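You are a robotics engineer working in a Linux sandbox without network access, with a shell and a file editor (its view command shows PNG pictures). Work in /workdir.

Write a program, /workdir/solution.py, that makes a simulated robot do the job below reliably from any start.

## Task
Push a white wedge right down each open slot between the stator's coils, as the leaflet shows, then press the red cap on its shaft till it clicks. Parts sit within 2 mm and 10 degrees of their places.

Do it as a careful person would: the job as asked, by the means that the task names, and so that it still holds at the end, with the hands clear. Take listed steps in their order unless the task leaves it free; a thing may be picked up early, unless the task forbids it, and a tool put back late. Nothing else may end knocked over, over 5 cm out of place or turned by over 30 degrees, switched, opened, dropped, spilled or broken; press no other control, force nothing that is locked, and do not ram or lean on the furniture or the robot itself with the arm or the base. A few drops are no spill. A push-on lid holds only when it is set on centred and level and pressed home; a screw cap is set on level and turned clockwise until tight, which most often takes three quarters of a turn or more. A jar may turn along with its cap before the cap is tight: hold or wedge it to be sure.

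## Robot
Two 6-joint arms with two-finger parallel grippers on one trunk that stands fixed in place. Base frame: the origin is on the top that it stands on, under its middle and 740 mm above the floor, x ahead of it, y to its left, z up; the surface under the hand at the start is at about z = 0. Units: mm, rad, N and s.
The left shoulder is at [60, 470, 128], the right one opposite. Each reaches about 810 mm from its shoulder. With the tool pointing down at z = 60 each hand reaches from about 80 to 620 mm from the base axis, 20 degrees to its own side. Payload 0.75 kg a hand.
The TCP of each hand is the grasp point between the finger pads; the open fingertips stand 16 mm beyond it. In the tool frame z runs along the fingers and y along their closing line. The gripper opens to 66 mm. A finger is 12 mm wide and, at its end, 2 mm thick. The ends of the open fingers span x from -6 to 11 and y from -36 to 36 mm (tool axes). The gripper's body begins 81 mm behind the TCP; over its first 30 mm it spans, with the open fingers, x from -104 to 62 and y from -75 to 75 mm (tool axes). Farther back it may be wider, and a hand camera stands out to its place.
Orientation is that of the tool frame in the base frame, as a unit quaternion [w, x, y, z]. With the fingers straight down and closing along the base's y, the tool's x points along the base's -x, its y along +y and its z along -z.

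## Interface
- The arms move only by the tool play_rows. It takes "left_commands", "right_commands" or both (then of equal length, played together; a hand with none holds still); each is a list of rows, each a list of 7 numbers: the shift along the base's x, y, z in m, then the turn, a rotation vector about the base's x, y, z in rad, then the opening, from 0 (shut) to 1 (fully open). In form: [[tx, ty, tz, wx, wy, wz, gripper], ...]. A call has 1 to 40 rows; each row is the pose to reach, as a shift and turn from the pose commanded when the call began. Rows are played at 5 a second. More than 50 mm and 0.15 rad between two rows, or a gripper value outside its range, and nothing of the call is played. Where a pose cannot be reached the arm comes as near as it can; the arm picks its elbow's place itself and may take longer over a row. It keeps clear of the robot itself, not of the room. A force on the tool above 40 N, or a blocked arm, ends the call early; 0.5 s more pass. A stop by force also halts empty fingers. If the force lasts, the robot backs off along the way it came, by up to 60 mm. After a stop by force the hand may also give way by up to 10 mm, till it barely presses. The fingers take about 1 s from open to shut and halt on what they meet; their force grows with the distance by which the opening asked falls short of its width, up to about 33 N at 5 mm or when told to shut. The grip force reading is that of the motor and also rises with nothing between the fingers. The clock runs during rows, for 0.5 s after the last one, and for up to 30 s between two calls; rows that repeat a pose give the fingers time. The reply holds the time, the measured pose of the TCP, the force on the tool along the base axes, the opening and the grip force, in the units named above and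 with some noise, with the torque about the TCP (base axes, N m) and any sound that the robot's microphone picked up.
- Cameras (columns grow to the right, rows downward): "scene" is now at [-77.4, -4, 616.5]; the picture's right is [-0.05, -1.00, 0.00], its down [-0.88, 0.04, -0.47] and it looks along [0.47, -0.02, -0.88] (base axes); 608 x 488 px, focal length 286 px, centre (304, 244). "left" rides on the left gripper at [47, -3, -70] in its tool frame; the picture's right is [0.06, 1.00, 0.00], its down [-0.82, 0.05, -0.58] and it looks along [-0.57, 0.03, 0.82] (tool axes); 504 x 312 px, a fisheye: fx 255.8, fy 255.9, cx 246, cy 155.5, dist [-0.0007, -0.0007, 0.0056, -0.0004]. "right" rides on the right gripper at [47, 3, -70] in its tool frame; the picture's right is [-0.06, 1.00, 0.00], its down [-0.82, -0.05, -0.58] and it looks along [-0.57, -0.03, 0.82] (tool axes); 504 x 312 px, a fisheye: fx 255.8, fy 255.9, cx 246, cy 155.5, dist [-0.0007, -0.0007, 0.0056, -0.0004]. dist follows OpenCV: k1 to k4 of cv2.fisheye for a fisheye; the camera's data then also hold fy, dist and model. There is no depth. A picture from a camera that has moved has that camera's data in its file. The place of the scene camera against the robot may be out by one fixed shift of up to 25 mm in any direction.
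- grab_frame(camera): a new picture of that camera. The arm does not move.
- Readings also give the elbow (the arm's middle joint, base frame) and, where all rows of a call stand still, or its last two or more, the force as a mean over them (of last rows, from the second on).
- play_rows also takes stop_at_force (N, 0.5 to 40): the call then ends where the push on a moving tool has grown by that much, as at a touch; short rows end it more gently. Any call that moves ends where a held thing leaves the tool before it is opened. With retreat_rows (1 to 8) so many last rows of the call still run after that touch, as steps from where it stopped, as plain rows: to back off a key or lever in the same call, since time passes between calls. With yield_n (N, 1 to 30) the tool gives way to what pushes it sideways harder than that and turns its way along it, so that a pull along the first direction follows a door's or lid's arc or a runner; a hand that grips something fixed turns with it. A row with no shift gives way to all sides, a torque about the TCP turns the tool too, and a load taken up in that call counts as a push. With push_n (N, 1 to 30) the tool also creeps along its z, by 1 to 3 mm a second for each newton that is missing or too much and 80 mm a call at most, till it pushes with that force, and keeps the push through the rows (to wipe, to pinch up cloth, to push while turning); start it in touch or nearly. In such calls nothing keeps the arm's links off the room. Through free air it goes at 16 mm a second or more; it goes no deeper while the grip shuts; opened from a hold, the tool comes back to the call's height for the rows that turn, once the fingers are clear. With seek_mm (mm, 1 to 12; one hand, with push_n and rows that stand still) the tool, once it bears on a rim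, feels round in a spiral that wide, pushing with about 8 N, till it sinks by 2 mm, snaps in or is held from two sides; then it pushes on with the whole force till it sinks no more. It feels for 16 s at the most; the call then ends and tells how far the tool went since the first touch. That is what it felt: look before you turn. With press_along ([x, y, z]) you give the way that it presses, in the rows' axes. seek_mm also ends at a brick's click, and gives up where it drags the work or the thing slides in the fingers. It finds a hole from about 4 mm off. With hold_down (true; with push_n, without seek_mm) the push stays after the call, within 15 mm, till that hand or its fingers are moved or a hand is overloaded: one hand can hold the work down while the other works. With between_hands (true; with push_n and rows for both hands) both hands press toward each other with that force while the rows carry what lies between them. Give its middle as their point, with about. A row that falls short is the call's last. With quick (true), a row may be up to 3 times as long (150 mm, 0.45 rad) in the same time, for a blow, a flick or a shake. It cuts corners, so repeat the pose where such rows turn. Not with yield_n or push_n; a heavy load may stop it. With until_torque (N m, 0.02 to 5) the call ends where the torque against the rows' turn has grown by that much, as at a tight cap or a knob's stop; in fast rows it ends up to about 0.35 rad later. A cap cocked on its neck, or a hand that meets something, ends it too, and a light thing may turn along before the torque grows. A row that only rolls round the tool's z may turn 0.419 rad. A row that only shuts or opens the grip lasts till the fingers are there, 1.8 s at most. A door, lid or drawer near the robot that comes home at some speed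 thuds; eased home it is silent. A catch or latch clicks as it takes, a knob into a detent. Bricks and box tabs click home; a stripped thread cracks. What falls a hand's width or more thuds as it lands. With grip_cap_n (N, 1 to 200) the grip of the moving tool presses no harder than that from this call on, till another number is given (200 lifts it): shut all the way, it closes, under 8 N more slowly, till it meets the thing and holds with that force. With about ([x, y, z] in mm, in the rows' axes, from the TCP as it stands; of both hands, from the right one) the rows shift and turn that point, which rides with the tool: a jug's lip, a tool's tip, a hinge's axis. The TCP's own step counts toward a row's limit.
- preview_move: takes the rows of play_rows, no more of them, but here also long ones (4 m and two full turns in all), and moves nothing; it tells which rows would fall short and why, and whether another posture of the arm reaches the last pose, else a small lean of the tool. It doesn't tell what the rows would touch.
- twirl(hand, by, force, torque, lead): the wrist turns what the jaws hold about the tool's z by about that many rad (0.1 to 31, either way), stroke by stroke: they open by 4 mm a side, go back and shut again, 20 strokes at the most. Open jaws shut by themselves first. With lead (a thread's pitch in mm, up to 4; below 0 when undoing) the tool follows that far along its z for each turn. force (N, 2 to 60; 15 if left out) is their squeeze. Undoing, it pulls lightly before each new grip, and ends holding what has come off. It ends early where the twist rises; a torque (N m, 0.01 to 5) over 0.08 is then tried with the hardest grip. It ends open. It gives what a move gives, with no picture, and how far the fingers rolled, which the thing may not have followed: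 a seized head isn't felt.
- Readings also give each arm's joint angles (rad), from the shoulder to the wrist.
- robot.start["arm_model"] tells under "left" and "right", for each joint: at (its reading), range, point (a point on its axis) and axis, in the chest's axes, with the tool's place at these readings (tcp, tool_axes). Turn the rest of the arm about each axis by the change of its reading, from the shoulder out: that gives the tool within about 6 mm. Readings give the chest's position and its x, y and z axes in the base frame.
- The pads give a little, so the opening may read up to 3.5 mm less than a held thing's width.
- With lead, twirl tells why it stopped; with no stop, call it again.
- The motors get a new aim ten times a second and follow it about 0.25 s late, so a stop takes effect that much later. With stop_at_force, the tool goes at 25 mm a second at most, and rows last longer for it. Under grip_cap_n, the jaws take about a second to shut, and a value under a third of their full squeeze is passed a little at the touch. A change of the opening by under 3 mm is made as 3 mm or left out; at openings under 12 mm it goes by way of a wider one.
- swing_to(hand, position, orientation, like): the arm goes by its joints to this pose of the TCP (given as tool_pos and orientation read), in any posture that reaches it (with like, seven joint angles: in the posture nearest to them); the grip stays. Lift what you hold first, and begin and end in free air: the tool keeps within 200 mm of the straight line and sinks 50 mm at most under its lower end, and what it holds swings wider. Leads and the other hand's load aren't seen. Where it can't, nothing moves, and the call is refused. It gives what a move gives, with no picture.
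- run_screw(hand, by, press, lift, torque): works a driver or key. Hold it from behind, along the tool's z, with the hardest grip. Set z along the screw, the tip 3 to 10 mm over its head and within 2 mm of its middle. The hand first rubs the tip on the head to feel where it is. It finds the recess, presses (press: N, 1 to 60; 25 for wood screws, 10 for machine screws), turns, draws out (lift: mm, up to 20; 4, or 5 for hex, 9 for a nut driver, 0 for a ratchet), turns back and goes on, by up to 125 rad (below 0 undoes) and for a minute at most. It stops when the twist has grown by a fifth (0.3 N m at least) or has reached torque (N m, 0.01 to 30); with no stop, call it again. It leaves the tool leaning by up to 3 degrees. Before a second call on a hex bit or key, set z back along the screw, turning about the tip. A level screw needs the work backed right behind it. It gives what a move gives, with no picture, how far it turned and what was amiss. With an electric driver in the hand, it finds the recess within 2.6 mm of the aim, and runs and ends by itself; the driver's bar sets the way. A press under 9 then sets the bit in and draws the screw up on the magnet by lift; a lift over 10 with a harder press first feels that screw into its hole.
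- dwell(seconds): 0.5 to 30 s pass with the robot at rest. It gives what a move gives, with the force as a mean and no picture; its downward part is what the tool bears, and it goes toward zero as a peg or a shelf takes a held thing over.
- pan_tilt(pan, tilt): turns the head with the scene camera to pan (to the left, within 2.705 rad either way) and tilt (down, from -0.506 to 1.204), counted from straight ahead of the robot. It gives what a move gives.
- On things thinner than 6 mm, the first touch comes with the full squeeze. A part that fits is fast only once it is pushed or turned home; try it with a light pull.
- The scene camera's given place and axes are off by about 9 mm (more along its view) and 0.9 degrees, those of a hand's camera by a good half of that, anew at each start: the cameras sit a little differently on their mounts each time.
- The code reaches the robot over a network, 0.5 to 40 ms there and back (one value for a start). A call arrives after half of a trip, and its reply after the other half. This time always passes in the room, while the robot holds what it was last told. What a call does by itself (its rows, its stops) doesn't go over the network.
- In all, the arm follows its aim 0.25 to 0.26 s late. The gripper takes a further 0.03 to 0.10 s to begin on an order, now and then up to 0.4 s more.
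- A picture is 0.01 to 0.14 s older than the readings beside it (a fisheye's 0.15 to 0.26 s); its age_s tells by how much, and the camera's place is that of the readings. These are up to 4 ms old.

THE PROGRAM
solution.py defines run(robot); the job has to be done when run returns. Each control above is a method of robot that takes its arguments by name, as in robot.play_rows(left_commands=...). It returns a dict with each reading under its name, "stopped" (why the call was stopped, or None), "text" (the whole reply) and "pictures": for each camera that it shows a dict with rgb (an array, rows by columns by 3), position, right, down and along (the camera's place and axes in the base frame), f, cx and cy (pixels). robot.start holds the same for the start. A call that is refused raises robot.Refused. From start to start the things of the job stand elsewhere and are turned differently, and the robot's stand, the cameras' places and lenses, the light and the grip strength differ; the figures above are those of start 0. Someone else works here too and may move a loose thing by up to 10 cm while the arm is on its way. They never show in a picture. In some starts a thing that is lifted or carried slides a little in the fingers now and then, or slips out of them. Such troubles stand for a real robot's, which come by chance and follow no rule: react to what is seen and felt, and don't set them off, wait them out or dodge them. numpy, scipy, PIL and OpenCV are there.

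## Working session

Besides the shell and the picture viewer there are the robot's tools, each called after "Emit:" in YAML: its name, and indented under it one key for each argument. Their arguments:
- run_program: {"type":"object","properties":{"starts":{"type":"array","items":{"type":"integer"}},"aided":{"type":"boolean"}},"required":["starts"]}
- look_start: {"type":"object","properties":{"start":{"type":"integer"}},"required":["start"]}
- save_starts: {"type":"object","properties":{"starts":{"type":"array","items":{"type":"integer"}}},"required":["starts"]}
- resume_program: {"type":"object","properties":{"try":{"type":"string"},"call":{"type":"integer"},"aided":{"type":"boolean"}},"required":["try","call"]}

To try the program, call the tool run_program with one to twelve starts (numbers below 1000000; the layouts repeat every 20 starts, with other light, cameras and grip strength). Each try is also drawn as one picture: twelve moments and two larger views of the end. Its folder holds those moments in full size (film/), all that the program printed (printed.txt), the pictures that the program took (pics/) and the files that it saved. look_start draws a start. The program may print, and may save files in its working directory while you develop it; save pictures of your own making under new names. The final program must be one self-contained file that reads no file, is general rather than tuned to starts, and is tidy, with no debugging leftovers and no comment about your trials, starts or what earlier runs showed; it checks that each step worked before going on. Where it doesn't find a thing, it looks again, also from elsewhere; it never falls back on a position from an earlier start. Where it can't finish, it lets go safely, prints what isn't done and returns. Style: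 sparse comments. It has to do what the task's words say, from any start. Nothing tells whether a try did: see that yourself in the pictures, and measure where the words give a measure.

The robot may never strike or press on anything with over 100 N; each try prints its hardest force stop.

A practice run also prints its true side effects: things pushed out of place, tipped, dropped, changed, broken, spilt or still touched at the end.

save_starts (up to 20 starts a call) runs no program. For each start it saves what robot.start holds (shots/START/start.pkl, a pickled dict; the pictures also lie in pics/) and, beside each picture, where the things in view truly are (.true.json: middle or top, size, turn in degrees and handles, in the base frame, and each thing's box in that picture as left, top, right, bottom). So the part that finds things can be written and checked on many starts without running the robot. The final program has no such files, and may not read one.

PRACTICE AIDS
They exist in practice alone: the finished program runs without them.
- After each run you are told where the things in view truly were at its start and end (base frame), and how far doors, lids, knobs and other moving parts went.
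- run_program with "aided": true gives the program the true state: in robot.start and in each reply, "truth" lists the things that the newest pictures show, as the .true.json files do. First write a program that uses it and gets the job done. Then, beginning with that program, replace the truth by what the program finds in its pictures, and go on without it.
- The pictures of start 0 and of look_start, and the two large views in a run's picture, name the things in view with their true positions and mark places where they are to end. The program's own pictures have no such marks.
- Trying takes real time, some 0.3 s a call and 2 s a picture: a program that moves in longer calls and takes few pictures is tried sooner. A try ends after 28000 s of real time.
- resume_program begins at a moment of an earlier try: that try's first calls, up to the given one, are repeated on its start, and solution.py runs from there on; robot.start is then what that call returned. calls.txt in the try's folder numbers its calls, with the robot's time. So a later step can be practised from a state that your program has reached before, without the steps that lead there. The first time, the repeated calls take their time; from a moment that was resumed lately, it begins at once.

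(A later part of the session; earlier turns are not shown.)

View /workdir/pics/v.png

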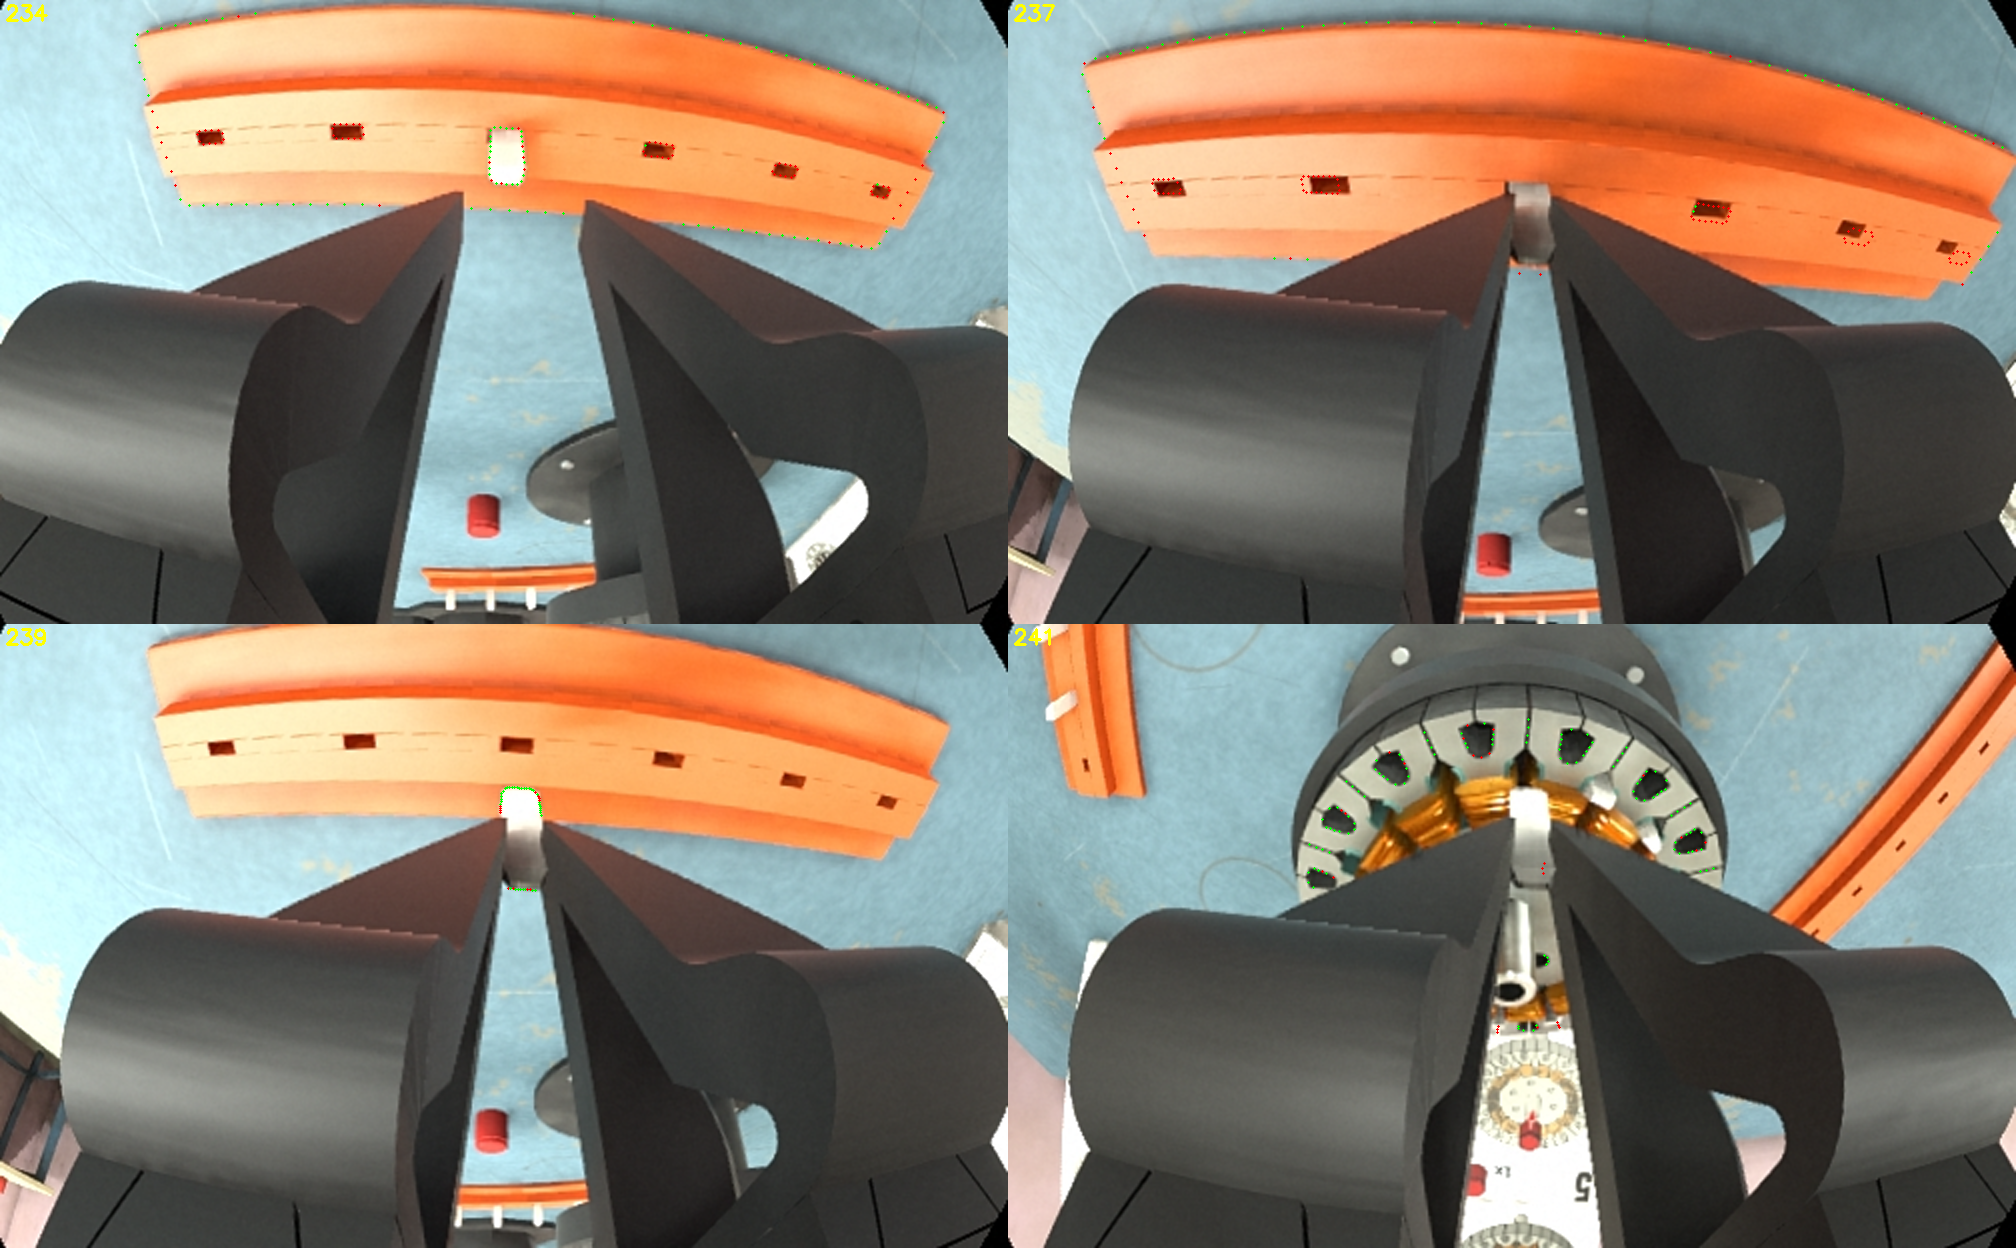

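```bash
cd /workdir && wc -l p1.py p2.py p3.py && cat p3.py
```

```text
  452 p1.py
  246 p2.py
  625 p3.py
 1323 total


# ---------------------------------------------------------------- working over the stator

HAND = np.array([(x, y, z) for x in np.linspace(-104, 62, 15) for y in (-30, -15, 0, 15, 30) for z in (-81, -140)]
                + [(x, y, z) for x in (-35, 0, 35) for y in (-75, -50, 50, 75) for z in (-81, -140)]
                + [(x, y, -55) for x in (-25, 30, 65) for y in (-25, 0, 25)]
                + [(x * (1 + k), y * (1 + 1.6 * k), TIP_Z - 35 * k) for x in (-9, 12) for y in (-16, 16) for k in (0, 1, 2)])
FINGERTIPS = pose(DOWN @ rz(np.pi), [PAD_X, 0, TIP_Z])


def grasp(height, lean):
    """The tool in the frame of an upright thing: camera toward its x, fingertips at that height."""
    return shift(z=height) @ pose(ry(lean)) @ inv(FINGERTIPS)


class Stator:
    def __init__(self, T):
        self.T = T
        self.corrections = {}

    def slot(self, k):
        return self.T @ pose(rz(k * PITCH)) @ shift(x=SLOT_R)

    def sight(self, arm):
        """Corrects the arm's pose by a picture of the stator; returns that picture, or None."""
        view = arm.look()
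        fit = fit_stator(view, inv(view.cam) @ self.T)
        if fit.share < .62:
            fit = max(fit, search_stator(view, self.T), key=lambda f: f.count)
        note(fit=fit, S=self.T)  #D
        if fit.count < 35 or fit.share < .35:
            say('no stator', fit.count, fit.share)  #D
            return None
        arm.anchor(self.T, fit.T)
        self.corrections[arm] = arm.correction
        view.cam = self.T @ inv(fit.T)
        return view

    def whiteness(self, arm):
        view = self.sight(arm)
        if view: say('  white', wedge_tops(view, inv(view.cam) @ self.T).round(1))  #D
        return wedge_tops(view, inv(view.cam) @ self.T) if view else np.full(16, np.nan)

    def capped(self, arm):
        view = self.sight(arm)
        if view is None:
            return False
        top = sample(view.rgb, view.project(inv(view.cam) @ self.T, polar(5, np.arange(6), SHAFT_TOP))).mean(0)
        return redness(top) > .35 and hue(top) < .19

    def clearance(self, G):
        """Room between the hand at G and the stator, its shaft and the head's post."""
        X = apply(G, HAND)
        r = norm(X[:, :2] - self.T[:2, 3])
        return min(np.maximum(r - 72, X[:, 2] - CORE_Z - COIL_TOP).min(),
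                   np.maximum(r - 12, X[:, 2] - CORE_Z - SHAFT_TOP).min(), norm(X[:, :2]).min() - 42)


class Descent:
    """Brings a frame that rides with the tool (held) down on a target on the stator.

    The last stretch is made by the shoulder alone, which moves the tool almost plumb at this height,
    while friction holds the other joints but for a little creep.
    """

    SHOULDER = np.array([0., 1, 0, 0, 0, 0])
    PUSH = np.array([0, 1, .2, 0, 0, 0])

    def __init__(self, arm, stator, target, held):
        self.arm, self.stator, self.target, self.held = arm, stator, target, held
        out = (target[:3, 3] - arm.chain.shoulder)[:2]
        self.lever = norm(out)
        self.creep = (target[:3, :3].T @ rz(bearing(out)) @ [.15, .6 * arm.sign, 0])[:2]
        self.uv = rz(-bearing(out))[:2, :2] @ target[:2, :2]  #D

    def above(self, z):
        return self.arm.within_reach(self.target @ shift(*-self.creep, z) @ inv(self.held), self.held[:3, 3])

    def place(self, q=None):
        T = self.arm.T if q is None else self.arm.corrected(self.arm.chain.forward(q))
        return (inv(self.target) @ T @ self.held)[:3, 3]

    @property
    def height(self):
        return self.place()[2]

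    @property
    def tilt(self):
        return np.arccos(min((self.arm.T @ self.held)[2, 2], 1))

    def lowered(self, q, z):
        for _ in range(3):
            q = q + self.SHOULDER * (self.place(q)[2] - z) / self.lever
        return q

    def miss(self, z):
        return self.place(self.lowered(self.arm.q, z))[:2] + self.creep

    def sight(self):
        view = self.stator.sight(self.arm) or self.stator.sight(self.arm)
        if view is None:
            raise Stuck('the stator does not show in the %s camera' % self.arm.side)
        note(held=self.held)  #D
        return view

    def line_up(self, meet, hover, within, looks=8):
        """Hovers so that going down will be on target at the height meet."""
        def good(slack=1.):
            return np.all(abs(self.miss(meet)) < np.multiply(within, slack)) and -2.2 < self.height - hover < 8

        for _ in range(looks):
            if good():
                return True
            self.arm.regain_command()
            for _ in range(6):
                self.arm.land(self.lowered(self.arm.joints(self.above(meet - 3), self.arm.q), hover))
                if good(1.2):
                    break
            self.sight()
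        return good(1.5)

    def press(self, z, beyond, q=None):
        """Goes down to z and aims so much deeper, which the soft arm turns into a push."""
        arm = self.arm
        q = arm.q if q is None else q
        start, end = (arm.aim(self.lowered(q, h), self.SHOULDER) for h in (self.height, z))
        start[1] = max(start[1], arm.command[1])
        end += self.PUSH * beyond / self.lever
        n = 2 + int(abs(end - start)[1] * self.lever / 4)
        arm.play([*np.linspace(start, end, n), end])
        say('  press', round(z, 1), beyond, self.place(), arm.force.round(0))  #D

    def nudge(self, by):
        step = self.PUSH * by / self.lever
        self.arm.play([self.arm.command + k * step for k in (.5, 1, 1)])
        say('  nudge', round(by, 1), self.place(), self.arm.force.round(0))  #D

    def enter(self):
        """Looks once more at the target's mouth and goes in if that is met; else learns the creep for the next try."""
        expected = self.miss(-1)
        self.press(2.5, 0)
        self.sight()
        error = self.miss(-1) - self.creep
        say('  stage', self.arm.side, error, self.height, self.uv @ (error - expected + self.creep))  #D
        if abs(error).max() < .75:
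            self.nudge(self.height + 7.5)
            if -2.5 < self.height < 3:
                self.nudge(self.height + 5)
            if self.height < -2.5:
                return True
            self.sight()
            say('  MISS', self.place())  #D
            error = self.place()[:2]
        self.creep = np.clip(self.creep + .5 * (error - expected), -1.4, 1.4)
        return False


class Holder:
    def __init__(self, arm, T):
        self.arm, self.T = arm, T
        self.correction = None
        self.states = None

    def stock(self):
        return [y for y in POCKETS if self.states.get(y)]

    def sight(self, pocket):
        """Corrects the arm's pose by a picture of the holder; False if that or the pocket's wedge is gone."""
        view = self.arm.look()
        fit = fit_holder(view, inv(view.cam) @ self.T,
                         {y: full for y, full in self.states.items() if y != pocket or self.arm.opening})
        note(fit=fit)  #D
        jump = norm((self.T @ inv(fit.T) - view.cam)[:3, 3])
        if fit.share < .3 or fit.count < 40 or jump > 25:
            say('no holder', fit.count, fit.share, jump)  #D
            return False
        self.arm.anchor(self.T, fit.T)
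        self.correction = self.arm.correction
        return pocket_states(view, fit.T).get(pocket, True)


# ---------------------------------------------------------------- the job

class Job:
    def __init__(self, robot):
        self.robot = robot
        self.arms = []
        self.arms += [Arm(robot, side, self.arms) for side in ('left', 'right')]
        self.stator = None
        self.holders = {}
        self.undone = 'the wedges and the cap'

    def scene_views(self, first=None):
        if first:
            yield View(first)
        for arm in self.arms:
            arm.park()
        for pan, tilt in ((0, 1.1), (.5, 1.1), (-.5, 1.1), (0, .8)):
            self.robot.pan_tilt(pan=pan, tilt=tilt)
            yield View(self.robot.grab_frame(camera='scene')['pictures']['scene'])

    def nearest_arms(self, p):
        return sorted(self.arms, key=lambda arm: norm(p[:2] - arm.chain.shoulder[:2]))

    def use(self, arm):
        for other in self.arms:
            if other is not arm:
                other.park()

    def look_down(self, arm, p, z, toward, correction=None):
        """Puts the open hand at height z, with p in good view and the camera on that side of it."""
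        self.use(arm)
        arm.opening = FULL_GAP
        back = .3 * (z + 70 - p[2]) - 47 + (35 if p[2] > 50 else 0)
        goal = pose(rz(toward + np.pi) @ DOWN, polar(back, toward, z) + [p[0], p[1], 0])
        arm.travel(goal, correction, leeway=60)

    def overview(self, arm, turn=0):
        self.look_down(arm, self.stator.T[:3, 3], 210, arm.sign * np.pi / 2 + turn, self.stator.corrections.get(arm))

    # ------------------------------------------------------------ finding things

    def locate_stator(self, arm, turn=0):
        """Takes the stator's pose from a view of all of it, in which the hub's holes tell the slots apart."""
        self.overview(arm, turn)
        view = arm.look()
        fit = search_stator(view, self.stator.T)
        fit = max((fit_stator(view, fit.T @ pose(rz(k * PITCH)), (2, 1.5)) for k in range(-4, 4)),
                  key=lambda f: f.count)
        note(fit=fit)  #D
        say('stator', fit.count, fit.share, offset(self.stator.T, view.cam @ fit.T) * [57, 57, 57, 1, 1, 1])  #D
        if fit.count < 90 or fit.share < .5:
            return False
        self.stator.T = levelled(view.cam @ fit.T, CORE_Z)
        arm.anchor(self.stator.T, fit.T)
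        self.stator.corrections[arm] = arm.correction
        return True

    def find_stator(self):
        for scene in self.scene_views(self.robot.start['pictures']['scene']):
            for p in stator_spots(scene):
                self.stator = Stator(pose(t=p))
                if self.locate_stator(self.nearest_arms(p)[0]):
                    return
        raise Stuck('the stator is not to be found')

    def open_slots(self):
        """Slots without a seated wedge, in the leaflet's order: counter-clockwise from the wedged ones."""
        ratio = np.full(16, np.nan)
        for turn in (0, .5, -.5):
            for arm in sorted(self.arms, key=lambda arm: norm((arm.T - self.stator.T)[:2, 3])):
                self.overview(arm, turn)
                ratio = np.fmin(ratio, self.stator.whiteness(arm))
            if not np.isnan(ratio).any():
                break
        else:
            raise Stuck('not all slots can be seen')
        say('tops', ratio.round(1))  #D
        wedged = ratio > WEDGED
        first = max(range(16), key=lambda k: np.cumprod(wedged[(k - 1 - np.arange(16)) % 16]).sum())
        return [k % 16 for k in range(first, first + 16) if not wedged[k % 16]]

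    def find_holder(self, arm):
        first = None if arm in self.holders else self.robot.start['pictures']['scene']
        for scene in self.scene_views(first):
            spots = [T for T, _ in holder_spots(scene, [250, 0], 500) if arm.sign * (T - self.stator.T)[1, 3] > 0]
            for T in spots:
                for _ in range(3):
                    T = T @ pose(rz(np.pi * (T[1, 0] * arm.sign < 0)))
                    self.look_down(arm, T[:3, 3], TRAVEL_Z, bearing(T[:, 0]), self.stator.corrections.get(arm))
                    view = arm.look()
                    seen = holder_spots(view, T[:2, 3], 240)
                    if not seen:
                        break
                    T, length = min(seen, key=lambda spot: norm((spot[0] - T)[:3, 3]))
                    T = T @ pose(rz(np.pi * (T[1, 0] * arm.sign < 0)))
                    fit = fit_holder(view, inv(view.cam) @ T, {}, (12, 8, 4, 2))
                    states = pocket_states(view, fit.T)
                    fit = fit_holder(view, fit.T, states, (4, 2, 2))
                    note(fit=fit)  #D
                    say('holder', length, fit.count, fit.share, states)  #D
                    if fit.share > .5 and len(states) == len(POCKETS):
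                        holder = self.holders[arm] = Holder(arm, levelled(view.cam @ fit.T, 0))
                        arm.anchor(holder.T, fit.T)
                        holder.correction, holder.states = arm.correction, pocket_states(view, fit.T)
                        return
        raise Stuck('the holder on the %s is not to be found' % arm.side)

    # ------------------------------------------------------------ wedges

    def wedge_lean(self, arm, foot, slot):
        """The least lean of the hand with which it clears the stator at the holder and reaches the slot."""
        kept, arm.correction = arm.correction, self.stator.corrections.get(arm, arm.correction)
        for lean in np.radians([0, 4, 8, 12, 16, 20]):
            hold = grasp(WEDGE_GRIP, lean)
            if self.stator.clearance(foot @ hold) > 12 and \
                    arm.chain.stretch(arm.uncorrected(slot @ hold)) < arm.MAX_STRETCH - 4:
                break
        arm.correction = kept
        return lean

    def pick_wedge(self, arm, slot):
        """The pose in the tool frame of a wedge drawn from the arm's holder, or None."""
        holder = self.holders[arm]
        y = max(holder.stock(), key=abs)
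        foot = holder.T @ shift(y=y, z=WEDGE_FOOT)
        lean = self.wedge_lean(arm, foot, slot)
        goal = foot @ grasp(WEDGE_GRIP, lean)
        self.use(arm)
        arm.opening = 22
        arm.travel(shift(z=28) @ goal, holder.correction)
        if not holder.sight(y):
            self.find_holder(arm)
            return None
        arm.move(goal, pace=9)
        for _ in range(4):
            if np.all(abs(offset(goal, arm.T)[3:]) < [1.4, 1.6, 1.2]):
                break
            arm.land(arm.joints(goal, arm.q), 0)
        arm.take_hold()
        if not 4.5 < arm.gap < 8:
            say('no grip', arm.gap)  #D
            arm.let_go(22)
            arm.rise(30)
            self.find_holder(arm)
            return None
        holder.sight(y)
        held = inv(arm.T) @ foot
        held = pose(ry(np.arctan2(-held[0, 2], -held[2, 2])) @ FINGERTIPS[:3, :3], held[:3, 3] * [1, 0, 1])
        arm.rise(32)
        holder.states[y] = False
        fit = fit_wedge(arm.look(), inv(arm.mount) @ held, (4, 2.5, 1.5), (.01, .015, .01, .6, .8, .3))
        note(fit=fit, held=held, tag='lifted')  #D
        say('picked', y, 'lean', round(np.degrees(lean)), held[:3, 3], offset(held, arm.mount @ fit.T) * [57, 57, 57, 1, 1, 1], round(fit.share, 2), arm.gap)  #D
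        return arm.mount @ fit.T

    def wedge_in_hand(self, arm, view, held):
        """The wedge's pose in the tool frame: a touch may have swung it."""
        fit = fit_wedge(view, inv(arm.mount) @ held, (7, 4, 2.5, 1.5), (.004, .08, .004, .3, .1, .1), WEDGE_GRIP)
        seen = arm.mount @ fit.T
        say('  inhand' if abs(offset(held, seen)[3]) < .6 else '  SWUNG', offset(held, seen)[3:], fit.share)  #D
        return seen if fit.share > .5 and abs(offset(held, seen)[3]) > .6 else held

    def start_wedge(self, arm, slot, held):
        """Sets the held wedge in till the fingers are just above the coils; its top's height, or None if it fell."""
        down = Descent(arm, self.stator, slot, held)
        arm.travel(down.above(18), self.stator.corrections.get(arm))
        for _ in range(12):
            if arm.gap < 4:
                arm.let_go(22)
                return None
            down.held = self.wedge_in_hand(arm, down.sight(), down.held)
            down.line_up(-1, 9, .5)
            say('  miss', down.miss(-1), down.height)  #D
            if down.enter():
                break
            arm.move(down.above(16), pace=8)
        else:
            raise Stuck('a wedge does not enter its slot')
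        lowest = COIL_TOP + .6 - apply(inv(down.held), FINGERTIPS[:3, 3])[2]
        for _ in range(6):
            if down.height < lowest + 3.3 or arm.force[2] > 25:
                break
            down.nudge(down.height - lowest - 1.5)
        down.sight()
        for by in (2.5, 4, 5):
            if down.height < lowest:
                say('  LOW', down.place(), lowest)  #D
                arm.rise(by)
        arm.relax()
        top = down.height + WEDGE_LENGTH
        say('  let', down.place(), lowest)  #D
        arm.let_go(15)
        return top

    def push_home(self, arm, k, top):
        for attempt in range(6):
            if not arm.command_known and not any(self.locate_stator(arm, turn) for turn in (0, .5, -.5)):
                raise Stuck('the stator has moved')
            down = Descent(arm, self.stator, self.stator.slot(k) @ shift(x=1), FINGERTIPS)
            if down.height > 60:
                arm.opening = 15
                arm.travel(down.above(WEDGE_LENGTH + 12))
            else:
                arm.move(shift(z=top + 9 - down.height) @ arm.T, down.above(top + 9), pace=8)
            if arm.opening:
                arm.grip(0)
            down.sight()
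            down.line_up(SEATED + 6, top + 5, [2, 1.2], 3)
            q, touch = arm.q, top
            for beyond in (5, 11, 17, 23, 29)[:3 + attempt]:
                down.press(touch, touch - SEATED + beyond, q)
                down.sight()
                top = down.height
                if top < SEATED + .6 or arm.force[2] > 28 or not arm.command_known:
                    break
            say('  home', down.place())  #D
            if top < SEATED + .6 + .25 * attempt and arm.rise(20) and arm.command_known:
                return
        raise Stuck('a wedge does not go right down')

    def supplier(self, arms):
        """The first of these arms whose holder still has a wedge."""
        for look_again in (False, True):
            for arm in arms:
                if look_again or arm not in self.holders:
                    self.find_holder(arm)
                if self.holders[arm].stock():
                    return arm
        raise Stuck('no wedge is left in the holders')

    def wedge_slot(self, k, arms):
        for _ in range(6):
            arm, slot = self.supplier(arms), self.stator.slot(k)
            say('SLOT', k, arm.side)  #D
            held = self.pick_wedge(arm, slot)
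            top = None if held is None else self.start_wedge(arm, slot, held)
            if top is None:
                continue
            self.push_home(arm, k, top)
            if self.stator.whiteness(arm)[k] > WEDGED or k not in self.open_slots():
                return
        raise Stuck('a slot stays open')

    # ------------------------------------------------------------ the cap

    def cap_grasps(self, p, failed=()):
        """Ways (arm, camera's side, lean) to take the cap at p, best first."""
        ways = []
        for arm in self.arms:
            home = bearing(arm.chain.shoulder - p)
            for turn in np.radians(np.arange(-135, 136, 15)):
                tried = sum(other is arm and abs(wrap(toward - home - turn)) < .3 for other, toward in failed)
                for lean in np.radians([0, 10, 20, 30, 40]):
                    G = pose(rz(home + turn), p) @ grasp(CAP_GRIP, lean)
                    room = min(self.stator.clearance(shift(z=z) @ G) for z in (0, 30, 60, 90))
                    far = max(arm.chain.stretch(shift(z=50) @ G) - 570, 0)
                    cost = (5 * max(18 - room, 0) + 20 * max(6 - room, 0) + 3 * far + 60 * lean + 8 * abs(turn)
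                            + norm(arm.chain.shoulder - p) / 20 + 15 * tried)
                    ways.append((cost, arm, home + turn, lean))
        return [way[1:] for way in sorted(ways, key=lambda way: way[0])]

    def choose_cap_grasp(self, p, failed):
        ways = self.cap_grasps(p, failed)
        for margin, count in ((20, 8), (8, 16), (0, 32)):
            for arm, toward, lean in ways[:count]:
                G = pose(rz(toward), p) @ grasp(CAP_GRIP, lean)
                self.use(arm)
                if arm.can_reach(at_height(G, TRAVEL_Z), G, pose(t=-margin * unit(p)) @ G):
                    say('cap grasp', arm.side, np.degrees([toward, lean]), margin, ways.index((arm, toward, lean)), self.stator.clearance(G))  #D
                    return arm, toward, lean
        raise Stuck('the cap is out of reach')

    def sight_cap(self, arm, p):
        """Where the hand's camera sees the cap near p, or None."""
        view = arm.look()
        fit = max((fit_cap(view, inv(view.cam) @ pose(t=spot)) for spot in [p, *cap_spots(view, p, 130, 1)]),
                  key=lambda f: f.share * (f.count > 15))
        note(fit=fit, tag='cap')  #D
        say('cap', (view.cam @ fit.T)[:3, 3], fit.count, fit.share)  #D
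        return (view.cam @ fit.T)[:3, 3] if fit.share > .5 and fit.count > 15 else None

    def find_cap(self):
        for scene in self.scene_views():
            for p in sorted(cap_spots(scene, [450, 0], 450, 2), key=lambda p: norm(p - self.stator.T[:3, 3])):
                arm, toward, _ = self.cap_grasps(p)[0]
                self.look_down(arm, p, TRAVEL_Z, toward, self.stator.corrections.get(arm))
                p = self.sight_cap(arm, p)
                if p is not None:
                    return p * [1, 1, 0]
        raise Stuck('the cap is not to be found')

    def reach_cap(self, arm, p, hold):
        """Brings the open fingers down around the cap; returns where it stands, or None."""
        arm.opening = 40
        arm.travel(pose(t=p + [0, 0, 40]) @ hold, self.stator.corrections.get(arm))
        for step in range(6):
            seen = self.sight_cap(arm, p)
            if seen is None or norm(seen - p) > (8 if step else 25):
                return None
            p, goal = seen, pose(t=seen) @ hold
            say('  off', offset(goal, arm.T)[3:])  #D
            leeway = 1 if step < 3 and arm.command_known else 1.8
            if np.all(abs(offset(goal, arm.T)[3:]) < np.multiply([1.3, 2.5, 2], leeway)):
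                return p
            if not arm.command_known:
                return None
            if step:
                arm.land(arm.joints(goal, arm.q), 0)
            else:
                arm.move(shift(z=24) @ goal, goal, pace=9)
        return None

    def cap_in_hand(self, arm, view, held, swing):
        """The cap's pose in the tool frame: it may have slid, and swung about the fingertips."""
        shape = CAP * [1, min((arm.gap + 1.3) / (2 * CAP_R), 1), 1] - [0, 0, CAP_GRIP]
        guess = inv(arm.mount) @ held @ shift(z=CAP_GRIP)
        fit = fit_cap(view, guess, (14, 8, 4, 2, 2), (.01, swing, .001, 1, 1, 1.5), shape)
        if fit.share < .55:
            fit = max(fit, fit_cap(view, guess, (24, 14, 8, 4, 2, 2), (.05, .2, .001, 3, 1, 4), shape),
                      key=lambda f: f.share)
        note(fit2=fit)  #D
        say('cap held', held[:3, 3], offset(guess, fit.T) * [57, 57, 57, 1, 1, 1], fit.count, fit.share, arm.gap)  #D
        return arm.mount @ fit.T @ shift(z=-CAP_GRIP) if fit.share > .35 else held

    def pick_cap(self):
        failed = []
        for _ in range(8):
            p = self.find_cap()
            arm, toward, lean = self.choose_cap_grasp(p, failed[1:])
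            failed.append((arm, toward))
            p = self.reach_cap(arm, p, pose(rz(toward)) @ grasp(CAP_GRIP, lean))
            if p is None:
                continue
            arm.take_hold(force=3)
            held = inv(arm.T) @ pose(rz(toward), p)
            held[1, 3] = 0
            if arm.gap > 12:
                arm.rise(25)
            if arm.gap > 12:
                return arm, held
            say('cap gap', arm.gap)  #D
            arm.let_go(40)
        raise Stuck('the cap cannot be picked up')

    def shaft(self, arm):
        centre = self.stator.T[:3, 3]
        return pose(rz(bearing(arm.chain.shoulder - centre)), centre + [0, 0, SHAFT_TOP])

    def start_cap(self, arm, held):
        """Slides the held cap down the shaft and lets go; False if it fell on the way."""
        slant = abs(held[0, 2])  # a cap held aslant seems that many mm nearer to the camera's side
        down = Descent(arm, self.stator, self.shaft(arm) @ shift(x=-slant), held)
        arm.travel(down.above(22), self.stator.corrections.get(arm))
        for _ in range(7):
            if arm.gap < 12:
                arm.let_go(40)
                return self.stator.capped(arm)
            down.held = self.cap_in_hand(arm, down.sight(), down.held, swing=.008)
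            down.line_up(-1, 7, .55)
            say('  miss', down.miss(-1))  #D
            q = arm.q
            for aim, enough in ((-6, -3), (4 - CAP_BORE_DEPTH, -6.5)):
                down.press(aim, 0, q)
                down.held = self.cap_in_hand(arm, down.sight(), down.held, swing=.1)
                say('  in', down.place(), np.degrees(down.tilt))  #D
                if down.height > enough or down.tilt > .16:
                    break
            else:
                arm.relax()
                arm.let_go(36)
                return True
            say('  MISS', down.place())  #D
            arm.rise(16 - down.height)
        raise Stuck('the cap does not go onto the shaft')

    def click_cap(self, arm):
        down = Descent(arm, self.stator, self.shaft(arm), FINGERTIPS)
        home = CAP_HEIGHT - CAP_BORE_DEPTH
        for attempt in range(5):
            arm.move(shift(z=CAP_HEIGHT + 8 - down.height) @ arm.T, down.above(CAP_HEIGHT + 8), pace=10)
            arm.grip(0)
            down.sight()
            down.line_up(home, CAP_HEIGHT + 2, 1.5, 3)
            q = arm.q
            for beyond in (10, 18, 26, 33, 40):
                down.press(home, beyond, q)
                cocked = down.height > home + 5 and beyond > 9 * attempt
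                if arm.clicked or cocked or not arm.command_known:
                    break
            down.sight()
            say('cap top', down.place(), arm.clicked)  #D
            if arm.clicked and down.height < home + 3:
                arm.rise(25)
                return
        raise Stuck('the cap does not click')

    def put_cap_on(self):
        for _ in range(3):
            arm, held = self.pick_cap()
            arm.clicked = False
            if self.start_cap(arm, held):
                self.click_cap(arm)
                return
        raise Stuck('the cap keeps slipping')

    # ------------------------------------------------------------ the whole

    def work(self):
        self.find_stator()
        slots = self.open_slots()
        for _ in range(3):
            if not slots:
                break
            arms = self.nearest_arms(self.stator.slot(slots[0])[:3, 3] - self.stator.T[:3, 3])
            slots = slots[:LIMIT]  #D
            for i, k in enumerate(slots):
                self.undone = '%d wedge(s) and the cap' % (len(slots) - i)
                self.wedge_slot(k, arms)
            if LIMIT < 11: slots = []; break  #D
            slots = self.open_slots()
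        if slots:
            raise Stuck('slots stay open')
        self.undone = 'the cap'
        self.put_cap_on()

    def clear_hands(self):
        for arm in sorted(self.arms, key=lambda arm: abs(arm.T[1, 3])):
            for step in [arm.put_back] * bool(arm.taken_at) + [arm.park]:
                try:
                    step()
                except (Stuck, self.robot.Refused) as why:
                    print('The %s hand is not clear: %s.' % (arm.side, why))


def run(robot):
    job = Job(robot)
    try:
        job.work()
        print('Every slot holds a wedge and the cap has clicked.')
    except (Stuck, robot.Refused) as why:
        print('Not done: %s; %s.' % (job.undone, why))
    finally:
        job.clear_hands()
```

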